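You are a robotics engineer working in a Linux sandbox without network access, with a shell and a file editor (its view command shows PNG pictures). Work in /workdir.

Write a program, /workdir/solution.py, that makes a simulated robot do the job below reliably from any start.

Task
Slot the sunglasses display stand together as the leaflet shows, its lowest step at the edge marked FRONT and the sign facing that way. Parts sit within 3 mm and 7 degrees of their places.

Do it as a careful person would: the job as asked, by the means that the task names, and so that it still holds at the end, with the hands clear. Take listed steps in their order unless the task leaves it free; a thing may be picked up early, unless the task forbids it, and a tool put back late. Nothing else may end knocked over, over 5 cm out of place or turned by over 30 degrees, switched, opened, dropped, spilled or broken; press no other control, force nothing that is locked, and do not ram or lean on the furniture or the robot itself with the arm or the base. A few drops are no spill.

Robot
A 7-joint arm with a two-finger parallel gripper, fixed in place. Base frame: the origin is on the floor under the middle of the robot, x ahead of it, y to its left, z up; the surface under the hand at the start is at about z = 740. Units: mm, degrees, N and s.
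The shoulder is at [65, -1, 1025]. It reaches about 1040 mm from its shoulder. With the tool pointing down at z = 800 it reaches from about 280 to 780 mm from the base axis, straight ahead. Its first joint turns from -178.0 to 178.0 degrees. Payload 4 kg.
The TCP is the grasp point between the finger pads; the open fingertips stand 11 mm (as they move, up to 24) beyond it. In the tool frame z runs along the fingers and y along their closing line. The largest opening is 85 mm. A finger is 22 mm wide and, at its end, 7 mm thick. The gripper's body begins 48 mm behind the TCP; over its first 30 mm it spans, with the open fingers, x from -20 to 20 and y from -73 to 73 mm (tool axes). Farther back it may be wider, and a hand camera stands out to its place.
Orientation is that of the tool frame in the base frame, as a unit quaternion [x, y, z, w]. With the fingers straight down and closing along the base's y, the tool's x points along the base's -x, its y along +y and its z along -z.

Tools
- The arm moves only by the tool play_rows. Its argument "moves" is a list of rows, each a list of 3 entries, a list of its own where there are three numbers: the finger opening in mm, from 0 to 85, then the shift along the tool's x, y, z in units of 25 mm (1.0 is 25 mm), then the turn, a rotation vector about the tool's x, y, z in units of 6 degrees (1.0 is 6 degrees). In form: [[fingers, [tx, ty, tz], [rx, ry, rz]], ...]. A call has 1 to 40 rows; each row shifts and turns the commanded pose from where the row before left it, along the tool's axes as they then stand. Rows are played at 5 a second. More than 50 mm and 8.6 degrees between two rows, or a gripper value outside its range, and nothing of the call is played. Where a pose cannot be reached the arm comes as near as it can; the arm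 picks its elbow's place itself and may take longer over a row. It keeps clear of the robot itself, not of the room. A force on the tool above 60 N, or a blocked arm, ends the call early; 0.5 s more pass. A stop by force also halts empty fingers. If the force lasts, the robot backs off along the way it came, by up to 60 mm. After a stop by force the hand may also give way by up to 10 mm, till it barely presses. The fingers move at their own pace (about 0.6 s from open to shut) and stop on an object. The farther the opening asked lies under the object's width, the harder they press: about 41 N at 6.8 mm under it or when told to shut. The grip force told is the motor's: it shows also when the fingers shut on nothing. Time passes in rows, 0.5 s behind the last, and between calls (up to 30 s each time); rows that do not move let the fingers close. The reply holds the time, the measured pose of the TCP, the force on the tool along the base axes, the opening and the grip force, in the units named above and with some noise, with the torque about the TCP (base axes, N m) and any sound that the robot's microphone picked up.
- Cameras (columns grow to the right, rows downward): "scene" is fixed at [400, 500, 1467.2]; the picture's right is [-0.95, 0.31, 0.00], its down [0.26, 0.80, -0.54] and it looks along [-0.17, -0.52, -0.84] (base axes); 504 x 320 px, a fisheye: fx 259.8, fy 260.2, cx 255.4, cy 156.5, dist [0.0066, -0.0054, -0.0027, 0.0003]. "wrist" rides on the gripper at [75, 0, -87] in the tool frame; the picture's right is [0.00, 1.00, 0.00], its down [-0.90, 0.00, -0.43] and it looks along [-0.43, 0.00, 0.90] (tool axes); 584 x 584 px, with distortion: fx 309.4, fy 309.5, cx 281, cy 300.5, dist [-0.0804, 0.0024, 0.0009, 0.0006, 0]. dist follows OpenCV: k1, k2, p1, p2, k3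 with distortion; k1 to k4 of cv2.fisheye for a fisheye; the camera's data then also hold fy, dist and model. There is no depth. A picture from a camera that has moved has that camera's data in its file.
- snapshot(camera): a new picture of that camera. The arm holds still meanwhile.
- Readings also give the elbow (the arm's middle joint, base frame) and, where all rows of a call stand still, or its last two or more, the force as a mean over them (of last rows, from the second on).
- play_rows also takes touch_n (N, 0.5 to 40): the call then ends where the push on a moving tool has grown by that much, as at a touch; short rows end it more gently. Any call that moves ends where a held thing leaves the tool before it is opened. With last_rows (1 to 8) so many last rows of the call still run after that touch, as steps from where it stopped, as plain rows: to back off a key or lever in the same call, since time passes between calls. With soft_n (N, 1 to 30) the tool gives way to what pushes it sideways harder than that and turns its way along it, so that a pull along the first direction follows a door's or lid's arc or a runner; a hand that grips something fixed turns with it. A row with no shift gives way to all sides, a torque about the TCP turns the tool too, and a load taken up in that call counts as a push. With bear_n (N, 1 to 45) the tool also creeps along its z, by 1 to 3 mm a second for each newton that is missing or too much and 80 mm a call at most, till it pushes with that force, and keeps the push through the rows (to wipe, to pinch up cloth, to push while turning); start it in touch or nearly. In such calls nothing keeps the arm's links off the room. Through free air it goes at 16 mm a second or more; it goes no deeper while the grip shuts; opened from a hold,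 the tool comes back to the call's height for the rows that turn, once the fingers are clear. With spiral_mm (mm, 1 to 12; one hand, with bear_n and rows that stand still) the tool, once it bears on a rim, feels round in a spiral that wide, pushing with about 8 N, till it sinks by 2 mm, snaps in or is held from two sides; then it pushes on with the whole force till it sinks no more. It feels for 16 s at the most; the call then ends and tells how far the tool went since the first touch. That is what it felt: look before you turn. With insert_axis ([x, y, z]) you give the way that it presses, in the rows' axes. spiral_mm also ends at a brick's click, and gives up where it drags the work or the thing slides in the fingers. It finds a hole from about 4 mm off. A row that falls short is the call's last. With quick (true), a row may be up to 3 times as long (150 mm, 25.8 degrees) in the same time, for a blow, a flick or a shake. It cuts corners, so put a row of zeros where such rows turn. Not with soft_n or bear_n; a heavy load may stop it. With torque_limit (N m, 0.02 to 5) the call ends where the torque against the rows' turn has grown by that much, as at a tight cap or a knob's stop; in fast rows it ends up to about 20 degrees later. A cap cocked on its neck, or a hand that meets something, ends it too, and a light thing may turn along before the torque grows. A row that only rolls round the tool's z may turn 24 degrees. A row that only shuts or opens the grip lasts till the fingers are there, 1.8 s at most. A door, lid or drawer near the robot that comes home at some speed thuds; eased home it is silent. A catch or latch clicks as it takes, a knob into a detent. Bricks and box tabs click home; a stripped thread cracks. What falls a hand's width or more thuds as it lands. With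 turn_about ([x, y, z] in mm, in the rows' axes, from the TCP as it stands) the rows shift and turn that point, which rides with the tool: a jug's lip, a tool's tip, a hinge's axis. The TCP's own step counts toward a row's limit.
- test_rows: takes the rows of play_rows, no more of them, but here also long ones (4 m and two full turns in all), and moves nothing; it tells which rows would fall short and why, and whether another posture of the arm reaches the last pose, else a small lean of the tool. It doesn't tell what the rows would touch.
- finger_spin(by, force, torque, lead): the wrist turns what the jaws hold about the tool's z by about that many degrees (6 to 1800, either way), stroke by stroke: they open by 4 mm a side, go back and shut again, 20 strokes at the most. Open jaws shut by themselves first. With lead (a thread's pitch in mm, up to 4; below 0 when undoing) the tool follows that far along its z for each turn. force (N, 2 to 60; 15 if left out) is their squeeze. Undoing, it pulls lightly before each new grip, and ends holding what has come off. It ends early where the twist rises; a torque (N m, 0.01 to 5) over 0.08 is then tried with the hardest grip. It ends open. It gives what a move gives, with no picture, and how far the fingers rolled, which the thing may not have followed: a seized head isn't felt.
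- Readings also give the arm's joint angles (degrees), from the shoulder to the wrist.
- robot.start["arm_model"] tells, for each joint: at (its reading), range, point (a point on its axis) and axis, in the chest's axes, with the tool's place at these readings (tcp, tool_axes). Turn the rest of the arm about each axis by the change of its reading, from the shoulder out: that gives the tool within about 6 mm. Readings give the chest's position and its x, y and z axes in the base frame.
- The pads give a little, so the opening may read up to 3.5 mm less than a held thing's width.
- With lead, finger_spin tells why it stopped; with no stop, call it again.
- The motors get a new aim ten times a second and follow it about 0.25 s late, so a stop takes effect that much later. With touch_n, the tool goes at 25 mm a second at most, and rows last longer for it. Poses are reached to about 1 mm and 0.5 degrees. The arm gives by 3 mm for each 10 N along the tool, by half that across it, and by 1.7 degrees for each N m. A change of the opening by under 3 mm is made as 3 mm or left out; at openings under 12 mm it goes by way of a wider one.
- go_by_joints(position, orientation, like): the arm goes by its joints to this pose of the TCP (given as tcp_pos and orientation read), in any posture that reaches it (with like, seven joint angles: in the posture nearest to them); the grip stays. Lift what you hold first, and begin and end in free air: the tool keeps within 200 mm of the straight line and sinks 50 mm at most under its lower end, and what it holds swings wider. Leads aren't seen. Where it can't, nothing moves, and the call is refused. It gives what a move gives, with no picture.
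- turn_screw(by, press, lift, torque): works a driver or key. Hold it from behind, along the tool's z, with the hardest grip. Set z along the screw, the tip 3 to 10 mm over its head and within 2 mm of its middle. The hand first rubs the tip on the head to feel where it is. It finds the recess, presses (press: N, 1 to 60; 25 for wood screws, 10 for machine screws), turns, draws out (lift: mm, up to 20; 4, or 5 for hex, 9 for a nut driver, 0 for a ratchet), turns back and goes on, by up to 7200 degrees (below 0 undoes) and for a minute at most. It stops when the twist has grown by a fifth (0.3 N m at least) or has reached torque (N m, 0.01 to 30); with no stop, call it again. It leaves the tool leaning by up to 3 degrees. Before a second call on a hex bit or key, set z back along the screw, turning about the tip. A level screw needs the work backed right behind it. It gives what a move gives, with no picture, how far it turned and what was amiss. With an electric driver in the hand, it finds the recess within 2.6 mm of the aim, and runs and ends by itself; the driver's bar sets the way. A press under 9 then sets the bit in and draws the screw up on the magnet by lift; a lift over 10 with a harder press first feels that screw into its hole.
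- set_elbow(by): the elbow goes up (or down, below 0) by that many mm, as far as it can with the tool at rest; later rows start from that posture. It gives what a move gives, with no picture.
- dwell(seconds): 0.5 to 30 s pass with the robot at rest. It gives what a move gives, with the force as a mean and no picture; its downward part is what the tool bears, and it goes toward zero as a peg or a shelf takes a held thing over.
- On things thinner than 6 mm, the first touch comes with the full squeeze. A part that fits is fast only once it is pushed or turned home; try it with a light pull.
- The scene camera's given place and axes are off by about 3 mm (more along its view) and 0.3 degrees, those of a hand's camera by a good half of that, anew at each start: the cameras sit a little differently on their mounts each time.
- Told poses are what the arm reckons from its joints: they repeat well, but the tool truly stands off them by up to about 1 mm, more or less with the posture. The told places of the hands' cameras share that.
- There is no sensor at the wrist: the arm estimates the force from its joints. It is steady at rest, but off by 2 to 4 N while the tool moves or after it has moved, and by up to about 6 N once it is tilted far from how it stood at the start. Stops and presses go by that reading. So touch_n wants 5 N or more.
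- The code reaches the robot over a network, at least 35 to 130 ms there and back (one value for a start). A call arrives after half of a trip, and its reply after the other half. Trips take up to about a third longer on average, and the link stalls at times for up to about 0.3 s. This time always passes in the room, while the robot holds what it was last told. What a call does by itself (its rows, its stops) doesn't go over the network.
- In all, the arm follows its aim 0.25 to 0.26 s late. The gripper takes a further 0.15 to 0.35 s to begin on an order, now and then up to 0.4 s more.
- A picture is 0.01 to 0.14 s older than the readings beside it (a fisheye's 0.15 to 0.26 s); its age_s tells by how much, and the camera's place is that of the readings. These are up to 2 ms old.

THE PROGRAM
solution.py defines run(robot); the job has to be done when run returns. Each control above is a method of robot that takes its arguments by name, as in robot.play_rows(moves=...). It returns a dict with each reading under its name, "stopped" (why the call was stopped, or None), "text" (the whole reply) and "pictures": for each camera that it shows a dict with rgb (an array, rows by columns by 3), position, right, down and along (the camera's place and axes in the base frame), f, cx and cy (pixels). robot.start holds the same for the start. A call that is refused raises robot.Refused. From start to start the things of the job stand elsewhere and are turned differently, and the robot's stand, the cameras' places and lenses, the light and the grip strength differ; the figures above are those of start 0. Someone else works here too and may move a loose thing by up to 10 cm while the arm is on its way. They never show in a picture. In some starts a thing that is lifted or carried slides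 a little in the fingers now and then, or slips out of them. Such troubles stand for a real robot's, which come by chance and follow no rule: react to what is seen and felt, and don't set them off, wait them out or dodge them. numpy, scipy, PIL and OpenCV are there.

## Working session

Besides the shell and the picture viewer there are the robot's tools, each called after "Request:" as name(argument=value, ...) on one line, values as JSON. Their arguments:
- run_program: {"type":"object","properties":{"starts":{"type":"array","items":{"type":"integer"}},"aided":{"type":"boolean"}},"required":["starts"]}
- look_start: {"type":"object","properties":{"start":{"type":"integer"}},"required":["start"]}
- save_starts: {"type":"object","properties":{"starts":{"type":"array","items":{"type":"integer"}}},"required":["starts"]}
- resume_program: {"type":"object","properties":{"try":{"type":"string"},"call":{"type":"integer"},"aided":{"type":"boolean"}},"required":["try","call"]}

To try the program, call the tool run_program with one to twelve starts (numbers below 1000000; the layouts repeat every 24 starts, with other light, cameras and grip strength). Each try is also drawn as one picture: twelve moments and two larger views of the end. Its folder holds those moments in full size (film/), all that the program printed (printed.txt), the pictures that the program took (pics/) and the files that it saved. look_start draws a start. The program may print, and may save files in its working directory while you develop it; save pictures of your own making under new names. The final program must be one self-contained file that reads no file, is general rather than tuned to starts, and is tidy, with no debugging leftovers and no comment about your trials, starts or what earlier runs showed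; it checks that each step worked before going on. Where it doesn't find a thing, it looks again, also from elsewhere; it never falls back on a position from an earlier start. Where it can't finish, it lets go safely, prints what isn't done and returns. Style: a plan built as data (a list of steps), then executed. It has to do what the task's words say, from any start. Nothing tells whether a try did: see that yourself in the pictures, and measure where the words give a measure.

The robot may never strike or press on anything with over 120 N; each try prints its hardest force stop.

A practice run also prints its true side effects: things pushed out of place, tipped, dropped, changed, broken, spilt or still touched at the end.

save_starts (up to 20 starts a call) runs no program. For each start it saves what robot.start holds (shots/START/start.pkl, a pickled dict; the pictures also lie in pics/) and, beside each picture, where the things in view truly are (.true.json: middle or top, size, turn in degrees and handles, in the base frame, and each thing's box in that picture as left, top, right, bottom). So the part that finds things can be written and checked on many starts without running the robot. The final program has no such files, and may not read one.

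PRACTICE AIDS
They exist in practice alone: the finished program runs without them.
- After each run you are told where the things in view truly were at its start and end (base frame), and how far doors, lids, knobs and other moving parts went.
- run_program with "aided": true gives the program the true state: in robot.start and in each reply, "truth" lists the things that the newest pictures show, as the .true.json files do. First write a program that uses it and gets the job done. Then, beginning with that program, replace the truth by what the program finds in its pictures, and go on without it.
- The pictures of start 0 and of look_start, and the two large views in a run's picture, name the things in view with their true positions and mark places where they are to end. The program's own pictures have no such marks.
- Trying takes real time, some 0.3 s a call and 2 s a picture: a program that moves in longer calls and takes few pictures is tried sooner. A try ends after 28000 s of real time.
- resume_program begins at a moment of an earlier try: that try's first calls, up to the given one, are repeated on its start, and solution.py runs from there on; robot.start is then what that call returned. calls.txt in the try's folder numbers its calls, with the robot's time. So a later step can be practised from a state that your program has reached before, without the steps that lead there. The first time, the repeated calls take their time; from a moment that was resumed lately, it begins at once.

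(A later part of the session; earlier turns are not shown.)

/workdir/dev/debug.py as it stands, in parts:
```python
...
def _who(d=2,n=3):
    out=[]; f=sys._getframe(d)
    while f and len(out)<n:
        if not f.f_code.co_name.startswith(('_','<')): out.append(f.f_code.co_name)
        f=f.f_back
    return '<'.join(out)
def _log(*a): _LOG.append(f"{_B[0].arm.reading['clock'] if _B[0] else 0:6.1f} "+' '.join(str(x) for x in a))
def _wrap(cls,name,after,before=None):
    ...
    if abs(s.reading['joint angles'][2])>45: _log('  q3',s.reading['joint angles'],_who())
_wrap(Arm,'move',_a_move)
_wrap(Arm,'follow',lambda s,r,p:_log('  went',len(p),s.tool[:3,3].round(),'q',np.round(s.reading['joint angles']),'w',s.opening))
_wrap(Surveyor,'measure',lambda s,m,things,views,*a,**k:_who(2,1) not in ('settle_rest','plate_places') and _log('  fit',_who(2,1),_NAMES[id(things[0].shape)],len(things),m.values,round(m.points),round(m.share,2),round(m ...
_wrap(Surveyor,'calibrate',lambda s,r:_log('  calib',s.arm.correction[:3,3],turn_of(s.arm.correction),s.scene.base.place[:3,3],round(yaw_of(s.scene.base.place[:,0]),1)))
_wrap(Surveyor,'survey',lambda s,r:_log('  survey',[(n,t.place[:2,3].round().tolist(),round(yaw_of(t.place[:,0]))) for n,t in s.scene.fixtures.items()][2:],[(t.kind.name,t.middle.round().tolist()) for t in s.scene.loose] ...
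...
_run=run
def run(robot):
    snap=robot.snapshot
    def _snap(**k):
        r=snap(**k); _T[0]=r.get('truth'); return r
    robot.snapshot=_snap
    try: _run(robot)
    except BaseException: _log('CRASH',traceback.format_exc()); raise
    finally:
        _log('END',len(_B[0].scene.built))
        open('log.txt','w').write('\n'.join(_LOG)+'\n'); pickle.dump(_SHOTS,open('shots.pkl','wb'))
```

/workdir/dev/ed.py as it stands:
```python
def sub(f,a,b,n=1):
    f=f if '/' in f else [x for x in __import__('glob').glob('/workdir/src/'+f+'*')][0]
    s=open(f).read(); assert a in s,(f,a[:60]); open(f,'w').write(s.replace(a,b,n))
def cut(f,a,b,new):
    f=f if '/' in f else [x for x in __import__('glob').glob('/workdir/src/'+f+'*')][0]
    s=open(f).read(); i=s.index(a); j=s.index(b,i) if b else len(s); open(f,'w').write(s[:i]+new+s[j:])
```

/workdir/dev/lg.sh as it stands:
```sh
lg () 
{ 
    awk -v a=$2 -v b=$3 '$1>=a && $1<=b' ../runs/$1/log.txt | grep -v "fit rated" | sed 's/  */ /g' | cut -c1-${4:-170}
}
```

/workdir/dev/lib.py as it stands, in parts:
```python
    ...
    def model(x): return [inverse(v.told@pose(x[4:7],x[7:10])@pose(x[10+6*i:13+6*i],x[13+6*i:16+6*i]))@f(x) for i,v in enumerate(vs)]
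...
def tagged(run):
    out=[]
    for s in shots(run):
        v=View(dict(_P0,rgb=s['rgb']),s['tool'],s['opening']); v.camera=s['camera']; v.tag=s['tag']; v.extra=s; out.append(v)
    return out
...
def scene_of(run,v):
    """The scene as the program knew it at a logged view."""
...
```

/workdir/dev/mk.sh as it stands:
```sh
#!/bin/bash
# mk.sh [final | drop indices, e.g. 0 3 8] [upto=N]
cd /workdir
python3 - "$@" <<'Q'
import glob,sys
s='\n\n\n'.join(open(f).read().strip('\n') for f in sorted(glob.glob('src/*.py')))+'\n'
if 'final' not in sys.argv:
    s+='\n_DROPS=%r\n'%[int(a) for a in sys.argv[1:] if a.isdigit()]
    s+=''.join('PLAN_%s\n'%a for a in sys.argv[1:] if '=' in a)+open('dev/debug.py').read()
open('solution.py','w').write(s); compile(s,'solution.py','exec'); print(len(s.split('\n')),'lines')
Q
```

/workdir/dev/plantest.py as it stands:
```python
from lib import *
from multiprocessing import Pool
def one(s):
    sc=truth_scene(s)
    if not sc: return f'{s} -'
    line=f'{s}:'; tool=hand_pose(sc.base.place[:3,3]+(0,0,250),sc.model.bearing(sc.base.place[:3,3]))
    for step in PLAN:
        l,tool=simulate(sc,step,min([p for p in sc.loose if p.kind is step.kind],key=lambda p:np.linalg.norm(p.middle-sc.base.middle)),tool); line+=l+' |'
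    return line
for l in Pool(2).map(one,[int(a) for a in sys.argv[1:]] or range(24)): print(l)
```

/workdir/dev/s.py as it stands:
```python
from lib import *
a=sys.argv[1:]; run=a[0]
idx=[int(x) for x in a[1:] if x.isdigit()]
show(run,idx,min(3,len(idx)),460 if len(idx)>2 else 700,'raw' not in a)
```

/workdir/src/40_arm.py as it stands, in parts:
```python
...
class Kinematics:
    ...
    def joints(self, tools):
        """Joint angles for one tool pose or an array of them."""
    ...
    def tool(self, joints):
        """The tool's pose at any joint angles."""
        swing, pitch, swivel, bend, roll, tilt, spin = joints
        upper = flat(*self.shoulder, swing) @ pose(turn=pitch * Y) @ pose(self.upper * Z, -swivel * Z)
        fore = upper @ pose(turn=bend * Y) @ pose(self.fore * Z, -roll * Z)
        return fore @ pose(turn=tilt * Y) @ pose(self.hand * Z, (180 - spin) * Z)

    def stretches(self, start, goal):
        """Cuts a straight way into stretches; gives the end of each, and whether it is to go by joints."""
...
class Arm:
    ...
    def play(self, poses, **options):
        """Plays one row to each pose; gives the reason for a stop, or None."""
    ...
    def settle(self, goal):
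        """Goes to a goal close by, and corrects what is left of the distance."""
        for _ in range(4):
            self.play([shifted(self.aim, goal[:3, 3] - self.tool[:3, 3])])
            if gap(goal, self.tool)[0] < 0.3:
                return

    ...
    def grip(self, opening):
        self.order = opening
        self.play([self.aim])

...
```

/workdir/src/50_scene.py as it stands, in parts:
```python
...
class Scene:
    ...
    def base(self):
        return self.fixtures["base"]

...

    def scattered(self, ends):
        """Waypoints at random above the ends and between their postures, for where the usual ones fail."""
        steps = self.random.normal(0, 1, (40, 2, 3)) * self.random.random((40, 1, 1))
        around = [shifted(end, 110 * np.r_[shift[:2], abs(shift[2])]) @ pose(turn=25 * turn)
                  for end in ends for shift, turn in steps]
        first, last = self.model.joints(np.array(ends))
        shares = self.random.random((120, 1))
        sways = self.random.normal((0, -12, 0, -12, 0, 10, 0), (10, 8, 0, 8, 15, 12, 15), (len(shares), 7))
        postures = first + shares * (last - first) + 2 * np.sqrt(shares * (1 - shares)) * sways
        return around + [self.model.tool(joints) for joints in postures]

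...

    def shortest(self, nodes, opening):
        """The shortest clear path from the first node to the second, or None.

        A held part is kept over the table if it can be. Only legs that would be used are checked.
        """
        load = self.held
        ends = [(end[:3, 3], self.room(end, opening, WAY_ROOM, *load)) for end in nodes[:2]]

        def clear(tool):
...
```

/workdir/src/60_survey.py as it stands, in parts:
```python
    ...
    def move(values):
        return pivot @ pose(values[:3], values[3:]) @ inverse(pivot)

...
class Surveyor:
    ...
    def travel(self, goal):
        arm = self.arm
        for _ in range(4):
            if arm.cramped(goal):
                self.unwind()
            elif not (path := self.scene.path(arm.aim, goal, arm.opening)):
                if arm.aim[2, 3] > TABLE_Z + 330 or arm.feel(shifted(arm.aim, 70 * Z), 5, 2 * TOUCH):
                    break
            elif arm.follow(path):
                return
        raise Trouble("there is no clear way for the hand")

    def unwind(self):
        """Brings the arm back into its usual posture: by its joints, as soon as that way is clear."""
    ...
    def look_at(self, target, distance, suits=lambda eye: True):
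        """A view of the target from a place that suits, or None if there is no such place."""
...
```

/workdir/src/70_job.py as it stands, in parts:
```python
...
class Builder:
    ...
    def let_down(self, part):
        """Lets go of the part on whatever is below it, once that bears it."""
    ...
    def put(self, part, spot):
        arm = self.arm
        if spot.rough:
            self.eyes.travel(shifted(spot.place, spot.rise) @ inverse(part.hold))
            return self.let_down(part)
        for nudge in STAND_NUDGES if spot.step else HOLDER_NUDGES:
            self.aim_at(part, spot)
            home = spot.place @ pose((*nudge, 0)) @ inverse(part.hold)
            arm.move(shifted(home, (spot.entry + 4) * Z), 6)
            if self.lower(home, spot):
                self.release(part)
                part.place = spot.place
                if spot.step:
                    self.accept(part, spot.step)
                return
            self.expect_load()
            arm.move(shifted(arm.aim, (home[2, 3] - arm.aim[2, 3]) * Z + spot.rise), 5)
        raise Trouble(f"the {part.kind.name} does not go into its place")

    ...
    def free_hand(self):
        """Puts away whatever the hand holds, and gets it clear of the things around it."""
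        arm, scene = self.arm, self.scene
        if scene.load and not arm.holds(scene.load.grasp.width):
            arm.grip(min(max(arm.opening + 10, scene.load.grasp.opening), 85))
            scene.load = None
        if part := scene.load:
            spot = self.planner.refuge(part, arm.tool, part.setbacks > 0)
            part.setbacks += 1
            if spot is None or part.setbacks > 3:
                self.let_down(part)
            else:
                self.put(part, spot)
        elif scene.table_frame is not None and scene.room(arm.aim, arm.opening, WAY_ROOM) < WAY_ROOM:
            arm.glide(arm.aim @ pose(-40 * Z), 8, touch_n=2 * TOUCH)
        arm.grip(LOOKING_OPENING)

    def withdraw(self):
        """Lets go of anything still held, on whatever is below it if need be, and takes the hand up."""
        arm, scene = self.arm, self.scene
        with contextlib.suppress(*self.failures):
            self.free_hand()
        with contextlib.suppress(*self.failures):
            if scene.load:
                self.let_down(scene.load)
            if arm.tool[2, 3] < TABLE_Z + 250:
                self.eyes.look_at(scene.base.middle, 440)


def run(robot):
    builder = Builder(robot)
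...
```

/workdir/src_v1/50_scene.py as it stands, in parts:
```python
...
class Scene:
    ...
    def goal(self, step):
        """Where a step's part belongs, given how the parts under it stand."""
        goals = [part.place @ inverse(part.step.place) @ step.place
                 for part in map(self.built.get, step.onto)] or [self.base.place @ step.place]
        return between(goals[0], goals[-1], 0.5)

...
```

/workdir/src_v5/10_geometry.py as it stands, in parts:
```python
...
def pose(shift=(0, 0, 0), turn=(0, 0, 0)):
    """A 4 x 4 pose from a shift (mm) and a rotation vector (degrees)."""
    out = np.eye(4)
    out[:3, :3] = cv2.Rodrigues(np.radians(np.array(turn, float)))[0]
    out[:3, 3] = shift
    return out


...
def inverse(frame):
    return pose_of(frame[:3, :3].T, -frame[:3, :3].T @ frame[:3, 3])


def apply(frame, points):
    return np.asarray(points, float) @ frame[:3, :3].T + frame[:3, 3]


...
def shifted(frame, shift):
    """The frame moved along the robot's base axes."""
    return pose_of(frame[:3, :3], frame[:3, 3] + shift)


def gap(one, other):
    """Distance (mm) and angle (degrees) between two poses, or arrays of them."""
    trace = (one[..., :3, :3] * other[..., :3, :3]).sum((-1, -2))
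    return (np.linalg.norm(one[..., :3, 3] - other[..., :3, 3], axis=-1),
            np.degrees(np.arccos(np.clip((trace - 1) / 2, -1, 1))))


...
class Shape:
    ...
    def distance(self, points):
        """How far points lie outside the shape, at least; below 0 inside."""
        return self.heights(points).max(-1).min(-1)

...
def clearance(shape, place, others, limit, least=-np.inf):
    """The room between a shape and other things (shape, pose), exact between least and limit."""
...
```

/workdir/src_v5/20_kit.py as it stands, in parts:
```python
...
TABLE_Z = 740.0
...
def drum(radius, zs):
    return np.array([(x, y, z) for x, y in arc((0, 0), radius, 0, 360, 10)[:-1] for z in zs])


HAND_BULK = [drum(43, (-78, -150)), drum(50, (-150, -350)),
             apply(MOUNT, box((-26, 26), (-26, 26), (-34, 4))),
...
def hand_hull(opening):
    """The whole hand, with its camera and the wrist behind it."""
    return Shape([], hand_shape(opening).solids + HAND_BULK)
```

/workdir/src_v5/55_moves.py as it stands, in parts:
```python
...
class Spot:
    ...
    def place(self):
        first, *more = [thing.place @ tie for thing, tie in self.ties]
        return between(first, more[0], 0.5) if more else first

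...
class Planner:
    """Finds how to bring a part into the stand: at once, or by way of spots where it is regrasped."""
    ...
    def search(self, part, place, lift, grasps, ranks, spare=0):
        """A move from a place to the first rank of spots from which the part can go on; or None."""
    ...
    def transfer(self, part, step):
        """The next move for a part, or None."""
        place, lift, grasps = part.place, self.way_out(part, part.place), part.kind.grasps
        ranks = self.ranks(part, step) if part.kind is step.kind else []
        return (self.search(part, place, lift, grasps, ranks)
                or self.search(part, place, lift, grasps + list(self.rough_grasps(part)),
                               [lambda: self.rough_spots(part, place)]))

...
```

```bash
cd /workdir/dev; cat > p.py <<'Q'
from ed import *
cut('50','    def scattered(','    def shortest(','''    def bow(self, ends, height):
        """Waypoints on the way by the joints from one end to the other, raised by about so many degrees."""
        first, last = self.model.joints(np.array(ends))
        shares = np.linspace(0, 1, 16)[1:-1, None]
        rises = 2 * np.sqrt(shares * (1 - shares)) * height * np.array((0, -1, 0, -0.8, 0, 0.8, 0))
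        return [self.model.tool(joints) for joints in first + shares * (last - first) + rises]

    def scattered(self, ends):
        """Waypoints at random above and around the ends."""
        steps = self.random.normal(0, 1, (60, 2, 3)) * self.random.random((60, 1, 1))
        return [shifted(end, 110 * np.r_[shift[:2], abs(shift[2])]) @ pose(turn=25 * turn)
                for end in ends for shift, turn in steps]

    def path(self, start, goal, opening):
        """A clear path for the hand and what it holds, or None."""
        ends = [start, goal]
        usual, bows = self.waypoints(ends), [self.bow(ends, height) for height in (14, 22, 32)]
        for waypoints in (usual, *bows, usual + bows[1] + self.scattered(ends)):
            if path := self.shortest(ends + waypoints, opening):
                return path
        return None

''')
Q
python3 p.py; cat > t.py <<'Q'
from lib import *
run='026_start102'; v=tagged(run)[45]; sc=scene_of(run,v)
part=[p for p in sc.loose if p.kind is REST_KINDS[0]][0]
pl=Planner(sc); K=sc.model
g,lift,spot=pl.transfer(part,PLAN[5])
a=shifted(part.place@g.hand,lift); b=shifted(spot.place@g.hand,spot.rise)
sc.loose.remove(part); sc.load=part; part.hold=inverse(g.hand)
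t=time.time(); p=sc.path(a,b,20); print(time.time()-t)
for n in p: print(n[:3,3],K.joints(n))
for x,y in zip([a]+p,p): print([int(j) for e,j in K.stretches(x,y)])
Q
python3 t.py;  . lg.sh; lg 026_start102 640 730 200 | grep -v "fit \(plate\|settle\)"; lg 026_start117 320 345 200
```

```text
2.2419090270996094
[471.72  75.54 836.68] [  6.11  39.47   0.    93.74  -6.6   61.88 -20.91]
[392.77 101.67 863.08] [ 55.6   47.53   0.   110.24  46.74  74.34  63.03]
[366.99 280.69 868.27] [ 88.6   58.79   0.   125.94  82.3   77.94 119.  ]
[281.59 302.42 787.18] [105.1   71.83  -0.   139.72 100.08  73.81 146.98]
[0, 0, 0]
[0, 0, 0, 0, 0]
[0, 0, 0, 0]
[0, 0]
 641.1 went 1 [601. 308. 820.] q [ 13. 60. -19. 56. -3. 70. 104.] w 30.4
 641.1 look#64 look_at<looks<inspect_rest
 641.1 settle blue nose rest True [516.2 336.9 750. ] up [ 0. 1. -0.]
 641.1 transfer blue nose rest lean [0. 0.] > [-0. -0.] w 22 31 tcp in part [ 0. 22. 13.] lift [ 0. 0. 32.] to table [218. 509. 750.] up [0. 1. 0.]
 644.6 grip 31 -> 30.4 0.1
 654.8 went 1 [522. 332. 832.] q [ 46. 47. 19. 77. -17. 58. -66.] w 30.4
 654.8 look#65 take<carry<advance
 654.8 fit take REST 1 [ 0.34 1.02 0.02 -0.05 0. -0.62] 68 0.49 0.37 BAD
 654.8 took False
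 664.8 went 2 [468. 265. 828.] q [ 22. 36. -4. 102. -17. 38. 83.] w 30.4
 664.8 look#66 look_at<looks<inspect_rest
 666.3 went 1 [543. 261. 832.] q [ 29. 40. 8. 91. -19. 43. 60.] w 30.4
 666.3 look#67 look_at<looks<inspect_rest
 666.3 settle blue nose rest True [516.1 337. 749.9] up [0. 1. 0.]
 666.3 transfer blue nose rest lean [-0. 0.] > [-0. -0.] w 22 31 tcp in part [ 0. 22. 13.] lift [ 0. 0. 32.] to table [267. 502. 750.] up [0. 1. 0.]
 669.4 grip 31 -> 30.4 0.1
 680.8 went 1 [522. 332. 831.] q [ 42. 47. 13. 77. -10. 58. -71.] w 30.4
 680.8 look#68 take<carry<advance
 680.8 fit take REST 1 [ 0.14 -0.5 0.06 -0.04 -0. -0.76] 68 0.77 0.7 ok
 684.0 play glide<feel<take 11 stopped in row 9: the force on the tool changed by as much as was aske z 792.6 aim 771.5 F [2.6, 0.3, 1.3] w 30.4 0.1 []
 684.0 TROUBLE take<carry<advance<carry_out the fingers met something on the way to the blue nose rest
 686.2 play glide<free_hand<carry_out 5 z 832.1 aim 832.4 F [-0.5, -1.2, -1.5] w 30.4 0.0 []
 687.0 grip 30 -> 30.4 0.1
 696.8 went 2 [ 163. 542. 1073.] q [ 62. 25. -24. 74. 8. 69. 6.] w 30.4
 696.8 look#69 look_at<survey<carry_out
 700.9 went 1 [ 362. 348. 1071.] q [ 38. 10. -12. 93. 0. 61. 6.] w 30.4
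 700.9 look#70 look_at<survey<carry_out
 703.8 went 1 [ 482. 156. 1063.] q [ 25. 6. 2. 100. 5. 54. -16.] w 30.4
 703.8 look#71 look_at<survey<carry_out
 703.8 fit find_base BASE 8 [0.16 0.19 0. 0. 0. 0.06] 3402 0.76 0.71 ok
 703.8 fit find_fixtures LEAFLET 1 [ 2.72 -0.44 0. 0. 0. -0.46] 171 0.9 0.7 ok
 703.8 fit find_fixtures RAIL_BOARD 1 [-0.14 -0.85 0. 0. 0. 0.17] 794 0.67 0.54 ok
 703.8 fit find_fixtures SIDE_BOARD 1 [-3.46 0.09 0. 0. 0. 0.06] 586 0.75 0.73 ok
 703.8 fit spot_in_holder SIGN 1 [-1.27 -0.19 0. -0.29 0. 0.1 ] 209 0.9 0.65 ok
 703.8 fit shows_home BASE 8 [0. 0. 0. 0. 0. 0.] 3391 0.76 0.71 ok
 703.8 fit shows_home SIDE 1 [-0.7 -0.21 0.29 0.13 0. -0.1 ] 740 0.81 0.7 ok
 703.8 fit shows_home BASE 8 [ 0. 0. 0. 0. 0. -0.] 3391 0.76 0.71 ok
 703.8 fit shows_home SIDE 1 [-0.38 0.17 0.42 -0.01 0.16 -0.26] 750 0.82 0.71 ok
 703.8 fit shows_home BASE 8 [ 0. -0. 0. 0. 0. 0.] 3391 0.76 0.71 ok
 703.8 fit shows_home RAIL 1 [-0.37 0.68 2.62 0.18 -0.3 0.08] 322 0.79 0.76 ok
 703.8 fit shows_home BASE 8 [-0. 0. 0. 0. 0. -0.] 3391 0.76 0.71 ok
 703.8 fit shows_home RAIL 1 [ 0.02 -1.35 1.53 -2.69 -0.38 0.19] 403 0.81 0.72 ok
 703.8 fit shows_home BASE 8 [ 0. -0. 0. 0. 0. 0.] 3391 0.76 0.71 ok
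 703.8 fit shows_home RAIL 1 [ 0.84 -0.56 2.64 1.21 -0.25 0.21] 516 0.82 0.41 ok
 703.8 NOT shown home top rail 3
 718.6 went 1 [349. 326. 978.] q [ 21. 11. -11. 118. -39. 39. 84.] w 30.4
 718.6 look#72 look_at<looks<confirm
 718.6 fit shows_home BASE 8 [ 0.41 -0.28 0. 0. 0. -0.04] 1321 0.92 0.9 ok
 718.6 fit shows_home RAIL 1 [ 0.25 0.46 -0.85 1.51 -0.07 0.05] 203 0.98 0.93 ok
 718.6 fit shows_home BASE 8 [-0.4 0.26 0. 0. 0. 0.04] 3397 0.76 0.71 ok
 718.6 fit shows_home REST 1 [ 0.09 -1.66 1.01 -1.37 -0.05 -0.12] 161 0.79 0.75 ok
 718.6 fit shows_home BASE 8 [-0.01 0.01 0. 0. 0. 0. ] 3390 0.76 0.71 ok
 718.6 fit shows_home REST 1 [-0.13 -0.28 1. -0.61 -0.24 0.54] 198 0.85 0.82 ok
 718.6 survey [('base', [406.0, 413.0], -45), ('wall', [825.0, -1.0], -45), ('leaflet', [601.0, 502.0], -55), ('rail board', [583.0, 195.0], -42), ('side board', [106.0, 667.0], -51)] [('sign', [43.0,
 718.6 slow survey 13.0
 724.1 went 1 [465. 253. 810.] q [ 8. 39. -10. 110. -41. 31. 111.] w 30.4
 724.1 look#73 look_at<looks<inspect_rest
 725.9 went 1 [568. 268. 827.] q [ 25. 45. 7. 84. -24. 49. 85.] w 30.4
 725.9 look#74 look_at<looks<inspect_rest
 725.9 settle blue nose rest True [516.2 337. 749.8] up [0. 1. 0.]
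 725.9 transfer blue nose rest lean [-0. 0.] > [-0. -0.] w 22 31 tcp in part [ 0. 22. 13.] lift [ 0. 0. 32.] to table [190. 509. 750.] up [0. 1. 0.]
 729.1 grip 31 -> 30.4 0.0
 321.6 play glide<feel<lower 23 stopped in row 20: the force on the tool changed by as much as was ask z 873.9 aim 862.7 F [-3.1, 1.3, 1.5] w 6.0 32.6 []
 322.8 play glide<lower<put 3 z 873.9 aim 869.9 F [-4.5, 1.1, 7.3] w 6.0 32.6 []
 323.8 play glide<lower<put 2 z 874.1 aim 873.2 F [-3.5, 1.0, 4.2] w 6.0 32.7 []
 323.8 lower True above home -0.6
 325.0 grip 18 -> 18.1 0.2
 328.2 look#30 accept<put<carry
 328.2 fit shows_home BASE 6 [-0.42 0.15 0. 0. 0. -0.15] 1043 0.85 0.77 ok
 328.2 fit shows_home RAIL 1 [-0.16 0.15 0.14 -0.67 -0.39 -0.03] 209 0.91 0.73 ok
 328.2 DONE top rail
 328.2 transfer red nose rest lean [ 0. -0.] > [0. 0.] w 20 30 tcp in part [ 0. 0. 46.] lift [ 0. 0. 32.] to stand [523. 106. 781.] up [0. 0. 1.]
 329.9 grip 30 -> 30.0 0.1
 335.3 went 2 [ 519. -294. 858.] q [-22. 43. 19. 81. -15. 59. -60.] w 30.0
 335.3 look#31 take<carry<advance
 335.3 fit take REST 1 [-0.27 -0.14 0.02 0.07 -0.08 0.36] 79 0.9 0.85 ok
 339.2 play glide<feel<take 11 z 797.9 aim 798.4 F [-1.3, 0.7, 1.9] w 30.0 0.2 []
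 340.4 grip 0 -> 0.0 27.3
 340.4 TROUBLE expect_load<take<carry<advance the red nose rest is not in the fingers
 341.6 grip 30 -> 30.0 0.0
 342.3 grip 30 -> 30.0 0.0
```

```bash
cd /workdir/dev; grep -n "glide<feel<take\|take<carry<advance\|transfer blue" ../runs/026_start102/log.txt | awk '$2>660 && $2<1000' | sed 's/  */ /g' | cut -c1-200; cat > t.py <<'Q'
from lib import *
import re
run='026_start102'; vs=tagged(run); L=open(f'../runs/{run}/log.txt').read().split('\n')
for i,l in enumerate(L):
    if 'glide<feel<take' in l and float(l.split()[0])>660 and float(l.split()[0])<1000:
        k=int([re.search(r'look#(\d+)',x).group(1) for x in L[:i] if 'look#' in x][-1]); v=vs[k]; sc=scene_of(run,v)
        z=float(re.search(r' z ([\d.]+)',l).group(1)); tool=v.tool@pose((v.tool[2,3]-z)/-v.tool[2,2]*Z)
        print(k,z,'stopped' in l)
        for t in sc.things:
            if t.shape in (TABLE,WALL,COLUMN): continue
            c=clearance(hand_hull(31),tool,[(t.shape,t.place)],30)
            if c<14 and t not in sc.loose:
                P=apply(inverse(tool)@t.place,t.shape.skin); d=hand_hull(31).distance(P); print('   ',t.kind.name if t.kind else 'fx',round(c,1),P[d.argmin()])
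Q
python3 t.py; python3 s.py 026_start117 31 32 33 34
```

```text
517: 666.3 transfer blue nose rest lean [-0. 0.] > [-0. -0.] w 22 31 tcp in part [ 0. 22. 13.] lift [ 0. 0. 32.] to table [267. 502. 750.] up [0. 1. 0.]
520: 680.8 look#68 take<carry<advance
522: 684.0 play glide<feel<take 11 stopped in row 9: the force on the tool changed by as much as was aske z 792.6 aim 771.5 F [2.6, 0.3, 1.3] w 30.4 0.1 []
523: 684.0 TROUBLE take<carry<advance<carry_out the fingers met something on the way to the blue nose rest
563: 725.9 transfer blue nose rest lean [-0. 0.] > [-0. -0.] w 22 31 tcp in part [ 0. 22. 13.] lift [ 0. 0. 32.] to table [190. 509. 750.] up [0. 1. 0.]
566: 740.2 look#75 take<carry<advance
568: 743.4 play glide<feel<take 11 stopped in row 8: the force on the tool changed by as much as was aske z 792.6 aim 771.3 F [-0.8, -1.7, 1.2] w 30.4 0.1 []
569: 743.4 TROUBLE take<carry<advance<carry_out the fingers met something on the way to the blue nose rest
609: 785.1 transfer blue nose rest lean [-0. 0.] > [-0. -0.] w 22 31 tcp in part [ 0. 22. 13.] lift [ 0. 0. 32.] to table [267. 502. 750.] up [0. 1. 0.]
612: 799.3 look#82 take<carry<advance
614: 802.5 play glide<feel<take 11 stopped in row 9: the force on the tool changed by as much as was aske z 792.4 aim 771.5 F [-1.3, -0.3, 0.4] w 30.4 0.0 []
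615: 802.5 TROUBLE take<carry<advance<carry_out the fingers met something on the way to the blue nose rest
655: 842.3 transfer blue nose rest lean [-5. 0.] > [-5. -0.] w 22 31 tcp in part [ 0. 19. 11.] lift [ 0. 0. 32.] to table [206. 464. 750.] up [0. 1. 0.]
658: 855.3 look#89 take<carry<advance
660: 859.0 play glide<feel<take 11 z 768.0 aim 768.8 F [1.3, -0.6, 0.7] w 30.4 0.0 []
678: 895.2 transfer blue nose rest lean [-45. 0.] > [31. 0.] w 22 31 tcp in part [ 0. 17. 30.] lift [ 0. 0. 32.] to table [206. 447. 742.] up [0. 0.2 1. ]
681: 905.2 look#93 take<carry<advance
683: 908.9 play glide<feel<take 11 z 766.7 aim 767.0 F [0.4, -0.7, 0.2] w 31.2 0.1 []
703: 947.7 transfer blue nose rest lean [-0. -0.] > [0. 0.] w 20 30 tcp in part [ 0. 0. 46.] lift [ 0. 0. 32.] to stand [428. 436. 857.] up [0. 0. 1.]
706: 952.9 look#97 take<carry<advance
708: 956.8 play glide<feel<take 11 z 786.2 aim 786.1 F [-0.3, -0.8, -0.1] w 31.2 0.1 []
68 792.6 True
    rail 5.4 [-46.94  -5.91 -81.74]
75 792.6 True
    rail 5.2 [-46.77  -5.76 -81.44]
82 792.4 True
    rail 5.0 [-46.56  -6.31 -74.22]
89 768.0 False
    fx 1.1 [ 12.22 -16.58  14.9 ]
    rail 12.9 [-55.6   -6.48 -77.32]
93 766.7 False
    fx 9.8 [ 23.83 -50.82 -11.46]
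97 786.2 False
```

View /workdir/dev/a.png

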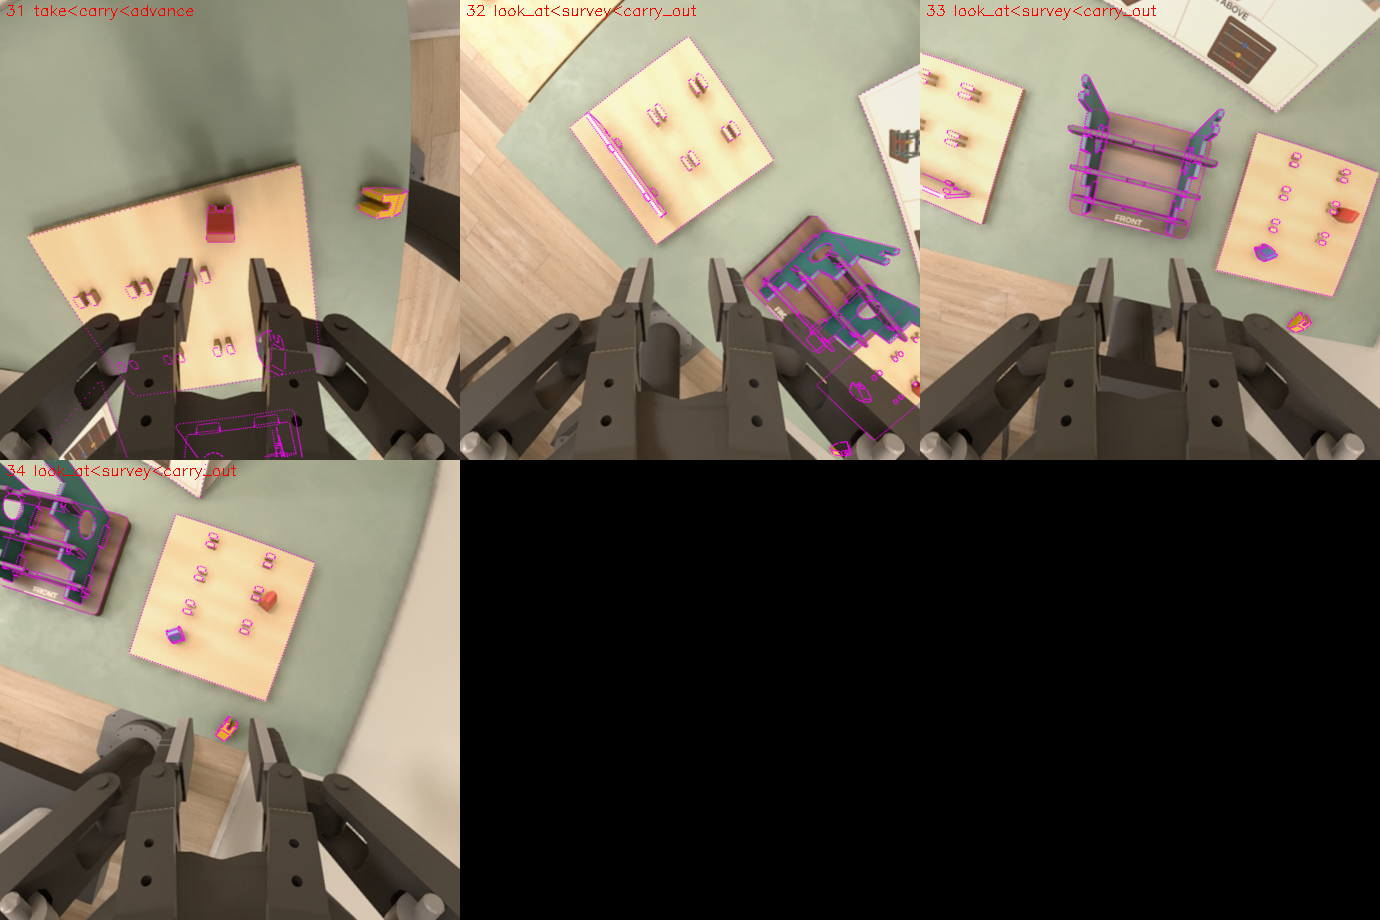

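```bash
cd /workdir/dev; cat > p.py <<'Q'
from ed import *
sub('20','drum(43, (-78, -150)), drum(50, (-150, -350)),','drum(43, (-78, -90)), drum(55, (-81, -110)), drum(50, (-110, -350)),')
sub('70','''            arm.move(shifted(home, (spot.entry + 4) * Z), 6)
''','''            arm.move(shifted(home, (spot.entry + 4) * Z), 6)
            arm.settle(shifted(home, (spot.entry + 4) * Z))
''')
sub('40','''        for _ in range(4):
            self.play([shifted(self.aim, goal[:3, 3] - self.tool[:3, 3])])
            if gap(goal, self.tool)[0] < 0.3:
                return
''','''        for _ in range(4):
            if gap(goal, self.tool)[0] > 0.3:
                self.play([shifted(self.aim, goal[:3, 3] - self.tool[:3, 3])])
''')
cut('70','    def withdraw(','def run(','''    def withdraw(self):
        """Puts away or sets down anything still held, and takes the hand up."""
        arm, scene = self.arm, self.scene
        for _ in range(6):
            with contextlib.suppress(*self.failures):
                self.free_hand()
                if arm.tool[2, 3] < TABLE_Z + 250:
                    self.eyes.look_at(scene.base.middle, 440)
                return
        arm.grip(scene.load.grasp.opening if scene.load else arm.order)


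''')
sub('70','''            if spot is None or part.setbacks > 3:
                self.let_down(part)
''','''            if spot is None or part.setbacks > 3:
                if arm.stuck:
                    self.eyes.unwind()
                self.let_down(part)
''')
sub('/workdir/dev/debug.py',"_wrap(Arm,'move',_a_move)","""_wrap(Arm,'move',_a_move)
_wrap(Arm,'reach',lambda s,r,g,*a:r or _log('  NOT REACHED',_who(),np.round(gap(s.tool,g),1),s.tool[:3,3],g[:3,3],s.joints,s.model.joints(g),s.reading['text'].split('\\n')[-1][:150]))
_wrap(Arm,'swing',lambda s,r,g,*a:_log('  swing' if r else '  NO SWING',_who(2,1),np.round(gap(s.tool,g),1),s.joints.round(),'' if r else s.model.joints(g).round()))""")
Q
python3 p.py; python3 plantest.py 2>&1 | cut -c1-200
```

```text
0: 20 | 20 | 6 | 6 | 0 | -12 | L6 U-39>56 0 | 12 | 0 |
1: 25 | 25 | 6 | 0 | 6 | 0 | 0 | 0 | 6 |
2: 25 | 25 | 6 | 6 | 6 | -12 | -12 | 12 | 6 |
3: 25 | 25 | 6 | 6 | 0 | 0 | L1 U-34>61 0 | 0 | 12 |
4: 10 | 25 | 12 | 6 | 6 | L-10w40~ U-30>46 12 | -12 | -12 | 0 |
5: 20 | 15 | 0 | 6 | 6 | U-44>51 0 | L10w22 U30>-46w22 0 | 0 | 6 |
6: 25 | 25 | 6 | 6 | 0 | U-39>56 0 | -12 | L-15w40(24) U-35>41w22 0 | 6 |
7: 10 | 20 | 12 | 6 | 6 | L10w40 U-10>66w22 12 | U-35>48w22 12 | L-10w22 U-10>66w22 5 | 0 |
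8: 20 | 15 | 0 | 0 | 18 | L-9>10 U-45>38 12 | 0 | 0 | 6 |
9 -
10: 25 | 25 | 6 | 0 | 12 | 0 | 0 | 0 | 6 |
11: 20 | 25 | 6 | 6 | 6 | -12 | L-10w40 U30>-46w22 -12 | 0 | 6 |
12: 20 | 25 | 6 | 6 | 0 | U-34>61 0 | L4 U-39>56 0 | L-15 U-45>31 12[6s] | 6 |
13 -
14: 20 | 25 | 0 | 0 | 6 | 0 | L14>-5 U-45>38 0 | L-9 U-29>66 12 | 6 |
15: 20 | 25 | 6 | 6 | 0 | 12 | L0w40~ U-35>48w22 0 | 12 | 6 |
16: 20 | 25 | 6 | 6 | 6 | L24>5 U30>-46 12[7s] | 12 | U-25>51w22 0 | 6 |
17 -
18 -
19: 5 | 25 | 6 | 6 | 6 | 0 | L-4 U-34>61 0 | 0 | 6 |
20 -
21: 5 | 25 | 6 | 6 | 6 | 0 | L-11 U-44>51 0 | 12 | 6 |
22: 20 | 20 | 12 | 0 | 12 | -12 | 12 | 0 | 0 |
23: 20 | 25 | 0 | 0 | 6 | U30>-46w22 0 | 0 | U-45>45w22 0 | 6 |
```

```bash
cd /workdir; dev/mk.sh
```

```text
2433 lines
```

Request:
run_program(starts=[17,16,19,20,23,128,109,125])

```text
start 17: the program ran to its end; ended at 928 s after 676 calls; force stops 0; side effects: none; picture: runs/032_start17/film.png
truly, at the start (base frame, mm): stepped side middle [501.0, 462.0, 838.0], turned 171.0 degrees; stepped side middle [581.0, 450.0, 838.0], turned 171.0 degrees; cross rail middle [487.0, -175.0, 767.0], turned -91.0 degrees; red nose rest middle [564.0, -22.0, 750.0], turned 138.0 degrees; cross rail middle [545.0, -176.0, 767.0], turned -91.0 degrees; yellow nose rest middle [319.0, -294.0, 750.0], turned 40.0 degrees; cross rail middle [603.0, -177.0, 767.0], turned -91.0 degrees; blue nose rest middle [428.0, -268.0, 772.0], turned 100.0 degrees; header sign middle [417.0, 475.0, 785.0], turned -99.0 degrees; left display stand parts board middle [496.0, 463.0, 757.0], turned -99.0 degrees
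truly, at the end (base frame, mm): stepped side middle [529.0, 35.0, 832.0], turned -90.0 degrees; stepped side middle [529.0, 175.0, 832.0], turned -90.0 degrees; cross rail middle [516.0, 105.0, 824.0], turned -90.0 degrees; red nose rest middle [474.0, 105.0, 801.0], turned 91.0 degrees; cross rail middle [474.0, 105.0, 786.0], turned 90.0 degrees; yellow nose rest middle [516.0, 105.0, 839.0], turned -90.0 degrees; cross rail middle [561.0, 105.0, 862.0], turned -90.0 degrees; blue nose rest middle [561.0, 105.0, 877.0], turned 90.0 degrees; header sign middle [595.0, 105.0, 922.0], turned -90.0 degrees; display base middle [529.0, 105.0, 749.0], turned -90.0 degrees; right display stand parts board middle [507.0, -176.0, 751.0], turned -91.0 degrees; display stand leaflet middle [817.0, 231.0, 873.0], turned -101.0 degrees
red nose rest: there is no way to take the red nose rest
blue nose rest: the blue nose rest is not in the fingers
The stand is built.

start 16: the program ran to its end; ended at 793 s after 574 calls; force stops 0; side effects: none; picture: runs/032_start16/film.png
truly, at the start (base frame, mm): stepped side middle [183.0, 641.0, 838.0], turned -148.0 degrees; stepped side middle [251.0, 683.0, 838.0], turned -148.0 degrees; cross rail middle [567.0, 171.0, 767.0], turned -39.0 degrees; red nose rest middle [377.0, 234.0, 750.0], turned -55.0 degrees; cross rail middle [604.0, 216.0, 767.0], turned -39.0 degrees; yellow nose rest middle [498.0, 122.0, 772.0], turned -66.0 degrees; cross rail middle [640.0, 261.0, 767.0], turned -39.0 degrees; blue nose rest middle [733.0, 124.0, 750.0], turned -104.0 degrees; header sign middle [111.0, 596.0, 785.0], turned -58.0 degrees; display base middle [406.0, 413.0, 749.0], turned -45.0 degrees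; right display stand parts board middle [580.0, 187.0, 751.0], turned -39.0 degrees
truly, at the end (base frame, mm): stepped side middle [456.0, 364.0, 832.0], turned -45.0 degrees; stepped side middle [356.0, 462.0, 832.0], turned -45.0 degrees; cross rail middle [428.0, 435.0, 862.0], turned -45.0 degrees; red nose rest middle [366.0, 374.0, 801.0], turned 135.0 degrees; cross rail middle [366.0, 374.0, 786.0], turned 135.0 degrees; yellow nose rest middle [397.0, 405.0, 839.0], turned 135.0 degrees; cross rail middle [397.0, 404.0, 824.0], turned -45.0 degrees; blue nose rest middle [428.0, 436.0, 877.0], turned -45.0 degrees; header sign middle [452.0, 459.0, 922.0], turned -45.0 degrees; right display stand parts board middle [579.0, 186.0, 751.0], turned -39.0 degrees; display base middle [406.0, 413.0, 749.0], turned -45.0 degrees
blue nose rest: the hand did not get to its place
The stand is built.

start 19: the program ran to its end; ended at 655 s after 487 calls; force stops 0; side effects: none; picture: runs/032_start19/film.png
truly, at the start (base frame, mm): stepped side middle [163.0, 653.0, 838.0], turned -129.0 degrees; stepped side middle [212.0, 716.0, 838.0], turned -129.0 degrees; cross rail middle [546.0, 207.0, 767.0], turned -41.0 degrees; red nose rest middle [542.0, 82.0, 772.0], turned -63.0 degrees; cross rail middle [585.0, 251.0, 767.0], turned -41.0 degrees; yellow nose rest middle [616.0, 399.0, 750.0], turned 113.0 degrees; cross rail middle [623.0, 294.0, 767.0], turned -41.0 degrees; blue nose rest middle [511.0, 125.0, 772.0], turned 10.0 degrees; header sign middle [110.0, 587.0, 785.0], turned -39.0 degrees; right display stand parts board middle [560.0, 222.0, 751.0], turned -41.0 degrees; display base middle [371.0, 448.0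, 749.0], turned -45.0 degrees; display stand leaflet middle [596.0, 659.0, 873.0], turned -56.0 degrees
truly, at the end (base frame, mm): stepped side middle [321.0, 498.0, 832.0], turned -45.0 degrees; stepped side middle [420.0, 399.0, 832.0], turned -45.0 degrees; cross rail middle [393.0, 471.0, 862.0], turned 135.0 degrees; red nose rest middle [332.0, 409.0, 801.0], turned -45.0 degrees; cross rail middle [332.0, 409.0, 786.0], turned -45.0 degrees; yellow nose rest middle [362.0, 439.0, 839.0], turned 135.0 degrees; cross rail middle [362.0, 439.0, 824.0], turned -45.0 degrees; blue nose rest middle [393.0, 471.0, 877.0], turned 135.0 degrees; header sign middle [417.0, 495.0, 922.0], turned -45.0 degrees; display base middle [371.0, 448.0, 749.0], turned -45.0 degrees; right display stand parts board middle [559.0, 222.0, 751.0], turned -41.0 degrees; left display stand parts board middle [159.0, 649.0, 757.0], turned -39.0 degrees; display stand leaflet middle [596.0, 659.0, 873.0], turned -56.0 degrees
The stand is built.

start 20: the program ran to its end; ended at 519 s after 290 calls; force stops 0; side effects: none; picture: runs/032_start20/film.png
truly, at the start (base frame, mm): stepped side middle [212.0, 670.0, 838.0], turned -137.0 degrees; stepped side middle [271.0, 725.0, 838.0], turned -137.0 degrees; cross rail middle [680.0, 157.0, 767.0], turned -71.0 degrees; red nose rest middle [626.0, 118.0, 772.0], turned 92.0 degrees; cross rail middle [735.0, 176.0, 767.0], turned -71.0 degrees; yellow nose rest middle [625.0, 204.0, 772.0], turned 65.0 degrees; cross rail middle [790.0, 195.0, 767.0], turned -71.0 degrees; blue nose rest middle [664.0, 44.0, 772.0], turned -159.0 degrees; header sign middle [150.0, 612.0, 785.0], turned -47.0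 degrees; left display stand parts board middle [209.0, 666.0, 757.0], turned -47.0 degrees
truly, at the end (base frame, mm): stepped side middle [427.0, 462.0, 832.0], turned -45.0 degrees; stepped side middle [526.0, 363.0, 832.0], turned -45.0 degrees; cross rail middle [437.0, 373.0, 786.0], turned 135.0 degrees; red nose rest middle [626.0, 118.0, 772.0], turned 92.0 degrees; cross rail middle [467.0, 403.0, 824.0], turned -45.0 degrees; yellow nose rest middle [625.0, 204.0, 772.0], turned 65.0 degrees; cross rail middle [790.0, 195.0, 767.0], turned -71.0 degrees; blue nose rest middle [664.0, 44.0, 772.0], turned -159.0 degrees; header sign middle [150.0, 612.0, 785.0], turned -47.0 degrees; right display stand parts board middle [699.0, 163.0, 751.0], turned -71.0 degrees; display base middle [477.0, 413.0, 749.0], turned -45.0 degrees
top rail: there is no way to take the rail
top rail: there is no way to take the rail
top rail: there is no way to take the rail
top rail: there is no way to take the rail
top rail: there is no way to take the rail
top rail: there is no way to take the rail
top rail: there is no way to take the rail
top rail: there is no way to take the rail
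top rail: there is no way to take the rail
top rail: there is no way to take the rail
top rail: there is no way to take the rail
top rail: there is no way to take the rail
top rail: there is no way to take the rail
top rail: there is no way to take the rail
Not done: top rail, red nose rest, yellow nose rest, blue nose rest, sign

start 23: the program ran to its end; ended at 941 s after 655 calls; force stops 0; side effects: none; picture: runs/032_start23/film.png
truly, at the start (base frame, mm): stepped side middle [149.0, 691.0, 838.0], turned -114.0 degrees; stepped side middle [182.0, 764.0, 838.0], turned -114.0 degrees; cross rail middle [595.0, 229.0, 767.0], turned -46.0 degrees; red nose rest middle [757.0, 378.0, 750.0], turned -167.0 degrees; cross rail middle [637.0, 270.0, 767.0], turned -46.0 degrees; yellow nose rest middle [494.0, 193.0, 772.0], turned -140.0 degrees; cross rail middle [678.0, 310.0, 767.0], turned -46.0 degrees; blue nose rest middle [552.0, 83.0, 750.0], turned 157.0 degrees; header sign middle [114.0, 614.0, 785.0], turned -24.0 degrees; display base middle [441.0, 448.0, 749.0], turned -45.0 degrees; left display stand parts board middle [147.0, 687.0, 757.0], turned -24.0 degrees
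truly, at the end (base frame, mm): stepped side middle [391.0, 498.0, 832.0], turned -45.0 degrees; stepped side middle [490.0, 399.0, 832.0], turned -45.0 degrees; cross rail middle [432.0, 439.0, 824.0], turned 135.0 degrees; red nose rest middle [401.0, 409.0, 801.0], turned -45.0 degrees; cross rail middle [401.0, 409.0, 786.0], turned 135.0 degrees; yellow nose rest middle [432.0, 439.0, 839.0], turned -45.0 degrees; cross rail middle [463.0, 470.0, 862.0], turned -45.0 degrees; blue nose rest middle [463.0, 471.0, 877.0], turned 135.0 degrees; header sign middle [487.0, 494.0, 922.0], turned -45.0 degrees; display base middle [441.0, 448.0, 749.0], turned -45.0 degrees; right display stand parts board middle [608.0, 241.0, 751.0], turned -46.0 degrees; display stand leaflet middle [690.0, 614.0, 873.0], turned -26.0 degrees
red nose rest: a move was the held thing left the tool; the commanded pose is now the measured one
red nose rest: a move was stopped in row 5: the held thing left the tool; the commanded pose is now the measured one
red nose rest: a move was stopped in row 4: the held thing left the tool; the commanded pose is now the measured one
The stand is built.

start 128: the program ran to its end; ended at 887 s after 625 calls; force stops 0; side effects: none; picture: runs/032_start128/film.png
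truly, at the start (base frame, mm): stepped side middle [242.0, 609.0, 838.0], turned -151.0 degrees; stepped side middle [312.0, 648.0, 838.0], turned -151.0 degrees; cross rail middle [686.0, 160.0, 767.0], turned -51.0 degrees; red nose rest middle [594.0, 5.0, 750.0], turned 33.0 degrees; cross rail middle [732.0, 197.0, 767.0], turned -51.0 degrees; yellow nose rest middle [579.0, 215.0, 772.0], turned 170.0 degrees; cross rail middle [777.0, 233.0, 767.0], turned -51.0 degrees; blue nose rest middle [649.0, 97.0, 772.0], turned 52.0 degrees; header sign middle [168.0, 568.0, 785.0], turned -61.0 degrees; right display stand parts board middle [702.0, 173.0, 751.0], turned -51.0 degrees
truly, at the end (base frame, mm): stepped side middle [526.0, 364.0, 832.0], turned -45.0 degrees; stepped side middle [427.0, 463.0, 832.0], turned -45.0 degrees; cross rail middle [437.0, 374.0, 786.0], turned -45.0 degrees; red nose rest middle [436.0, 374.0, 801.0], turned 134.0 degrees; cross rail middle [468.0, 404.0, 824.0], turned -45.0 degrees; yellow nose rest middle [468.0, 404.0, 839.0], turned 135.0 degrees; cross rail middle [499.0, 435.0, 862.0], turned -45.0 degrees; blue nose rest middle [499.0, 435.0, 877.0], turned 135.0 degrees; header sign middle [523.0, 460.0, 922.0], turned -45.0 degrees; display base middle [477.0, 413.0, 749.0], turned -45.0 degrees; left display stand parts board middle [238.0, 606.0, 757.0], turned -61.0 degrees; display stand leaflet middle [697.0, 632.0, 873.0], turned -58.0 degrees
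sign: a move was stopped in row 6: the held thing left the tool; the commanded pose is now the measured one
sign: the sign is not in the fingers
The stand is built.

start 109: the program ran to its end; ended at 1101 s after 752 calls; force stops 0; side effects: none; picture: runs/032_start109/film.png
truly, at the start (base frame, mm): stepped side middle [64.0, 750.0, 838.0], turned -130.0 degrees; cross rail middle [523.0, 271.0, 767.0], turned -51.0 degrees; red nose rest middle [415.0, 264.0, 772.0], turned 36.0 degrees; cross rail middle [569.0, 308.0, 767.0], turned -51.0 degrees; yellow nose rest middle [461.0, 198.0, 772.0], turned 132.0 degrees; cross rail middle [614.0, 344.0, 767.0], turned -51.0 degrees; blue nose rest middle [453.0, 416.0, 750.0], turned -26.0 degrees; header sign middle [9.0, 685.0, 785.0], turned -40.0 degrees; right display stand parts board middle [539.0, 284.0, 751.0], turned -51.0 degrees; display base middle [335.0, 484.0, 749.0], turned -45.0 degrees
truly, at the end (base frame, mm): stepped side middle [286.0, 533.0, 832.0], turned -45.0 degrees; stepped side middle [385.0, 434.0, 832.0], turned -45.0 degrees; cross rail middle [296.0, 444.0, 786.0], turned -45.0 degrees; red nose rest middle [296.0, 444.0, 801.0], turned -45.0 degrees; cross rail middle [327.0, 475.0, 824.0], turned 135.0 degrees; yellow nose rest middle [327.0, 474.0, 839.0], turned 135.0 degrees; cross rail middle [358.0, 506.0, 862.0], turned 135.0 degrees; blue nose rest middle [358.0, 506.0, 877.0], turned 135.0 degrees; header sign middle [382.0, 530.0, 922.0], turned -45.0 degrees; display base middle [335.0, 484.0, 749.0], turned -45.0 degrees; right display stand parts board middle [538.0, 283.0, 751.0], turned -51.0 degrees; display stand leaflet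 middle [574.0, 680.0, 873.0], turned -29.0 degrees
left side: there is no clear way for the hand
left side: there is no clear way for the hand
sign: the sign is not in the fingers
sign: the stand is not where it was
sign: the hand did not get to its place
sign: a move was stopped in row 6: the held thing left the tool; the commanded pose is now the measured one
sign: a move was stopped in row 4: the held thing left the tool; the commanded pose is now the measured one
The stand is built.

start 125: the program ran to its end; ended at 2231 s after 1411 calls; force stops 0; side effects: none; picture: runs/032_start125/film.png
truly, at the start (base frame, mm): stepped side middle [245.0, 598.0, 838.0], turned -116.0 degrees; stepped side middle [280.0, 670.0, 838.0], turned -116.0 degrees; cross rail middle [639.0, 180.0, 767.0], turned -45.0 degrees; cross rail middle [680.0, 221.0, 767.0], turned -45.0 degrees; yellow nose rest middle [678.0, 387.0, 750.0], turned 153.0 degrees; cross rail middle [721.0, 262.0, 767.0], turned -45.0 degrees; blue nose rest middle [573.0, 281.0, 772.0], turned 68.0 degrees; header sign middle [207.0, 521.0, 785.0], turned -26.0 degrees; left display stand parts board middle [242.0, 593.0, 757.0], turned -26.0 degrees; display base middle [477.0, 413.0, 749.0], turned -45.0 degrees
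truly, at the end (base frame, mm): stepped side middle [428.0, 463.0, 832.0], turned -45.0 degrees; stepped side middle [527.0, 364.0, 832.0], turned -45.0 degrees; cross rail middle [468.0, 404.0, 824.0], turned -45.0 degrees; red nose rest middle [437.0, 373.0, 801.0], turned 135.0 degrees; cross rail middle [437.0, 374.0, 786.0], turned 135.0 degrees; yellow nose rest middle [292.0, 402.0, 760.0], turned -41.0 degrees; cross rail middle [499.0, 435.0, 862.0], turned -45.0 degrees; blue nose rest middle [572.0, 281.0, 772.0], turned 66.0 degrees; header sign middle [207.0, 521.0, 785.0], turned -26.0 degrees; display base middle [477.0, 413.0, 749.0], turned -45.0 degrees; right display stand parts board middle [652.0, 192.0, 751.0], turned -45.0 degrees; left display stand parts board middle [242.0, 593.0, 757.0], turned -26.0 degrees
top rail: the yellow nose rest is not where it was
top rail: the yellow nose rest is not where it was
top rail: the yellow nose rest is not where it was
top rail: the yellow nose rest is not where it was
top rail: the yellow nose rest is not where it was
top rail: the yellow nose rest is not where it was
top rail: the yellow nose rest is not where it was
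top rail: the yellow nose rest is not where it was
top rail: a move was stopped in row 7: the held thing left the tool; the commanded pose is now the measured one
top rail: there is no way to take the rail
yellow nose rest: the yellow nose rest is not where it was
yellow nose rest: the yellow nose rest is not where it was
yellow nose rest: the yellow nose rest is not where it was
yellow nose rest: the yellow nose rest is not where it was
yellow nose rest: the yellow nose rest is not where it was
yellow nose rest: the yellow nose rest is not where it was
yellow nose rest: the yellow nose rest is not where it was
yellow nose rest: the yellow nose rest is not where it was
yellow nose rest: the yellow nose rest is not where it was
yellow nose rest: the yellow nose rest is not where it was
yellow nose rest: the yellow nose rest is not where it was
yellow nose rest: the yellow nose rest is not where it was
yellow nose rest: the hand did not get to its place
yellow nose rest: a move was stopped in row 5: the held thing left the tool; the commanded pose is now the measured one
Not done: yellow nose rest, blue nose rest, sign
```

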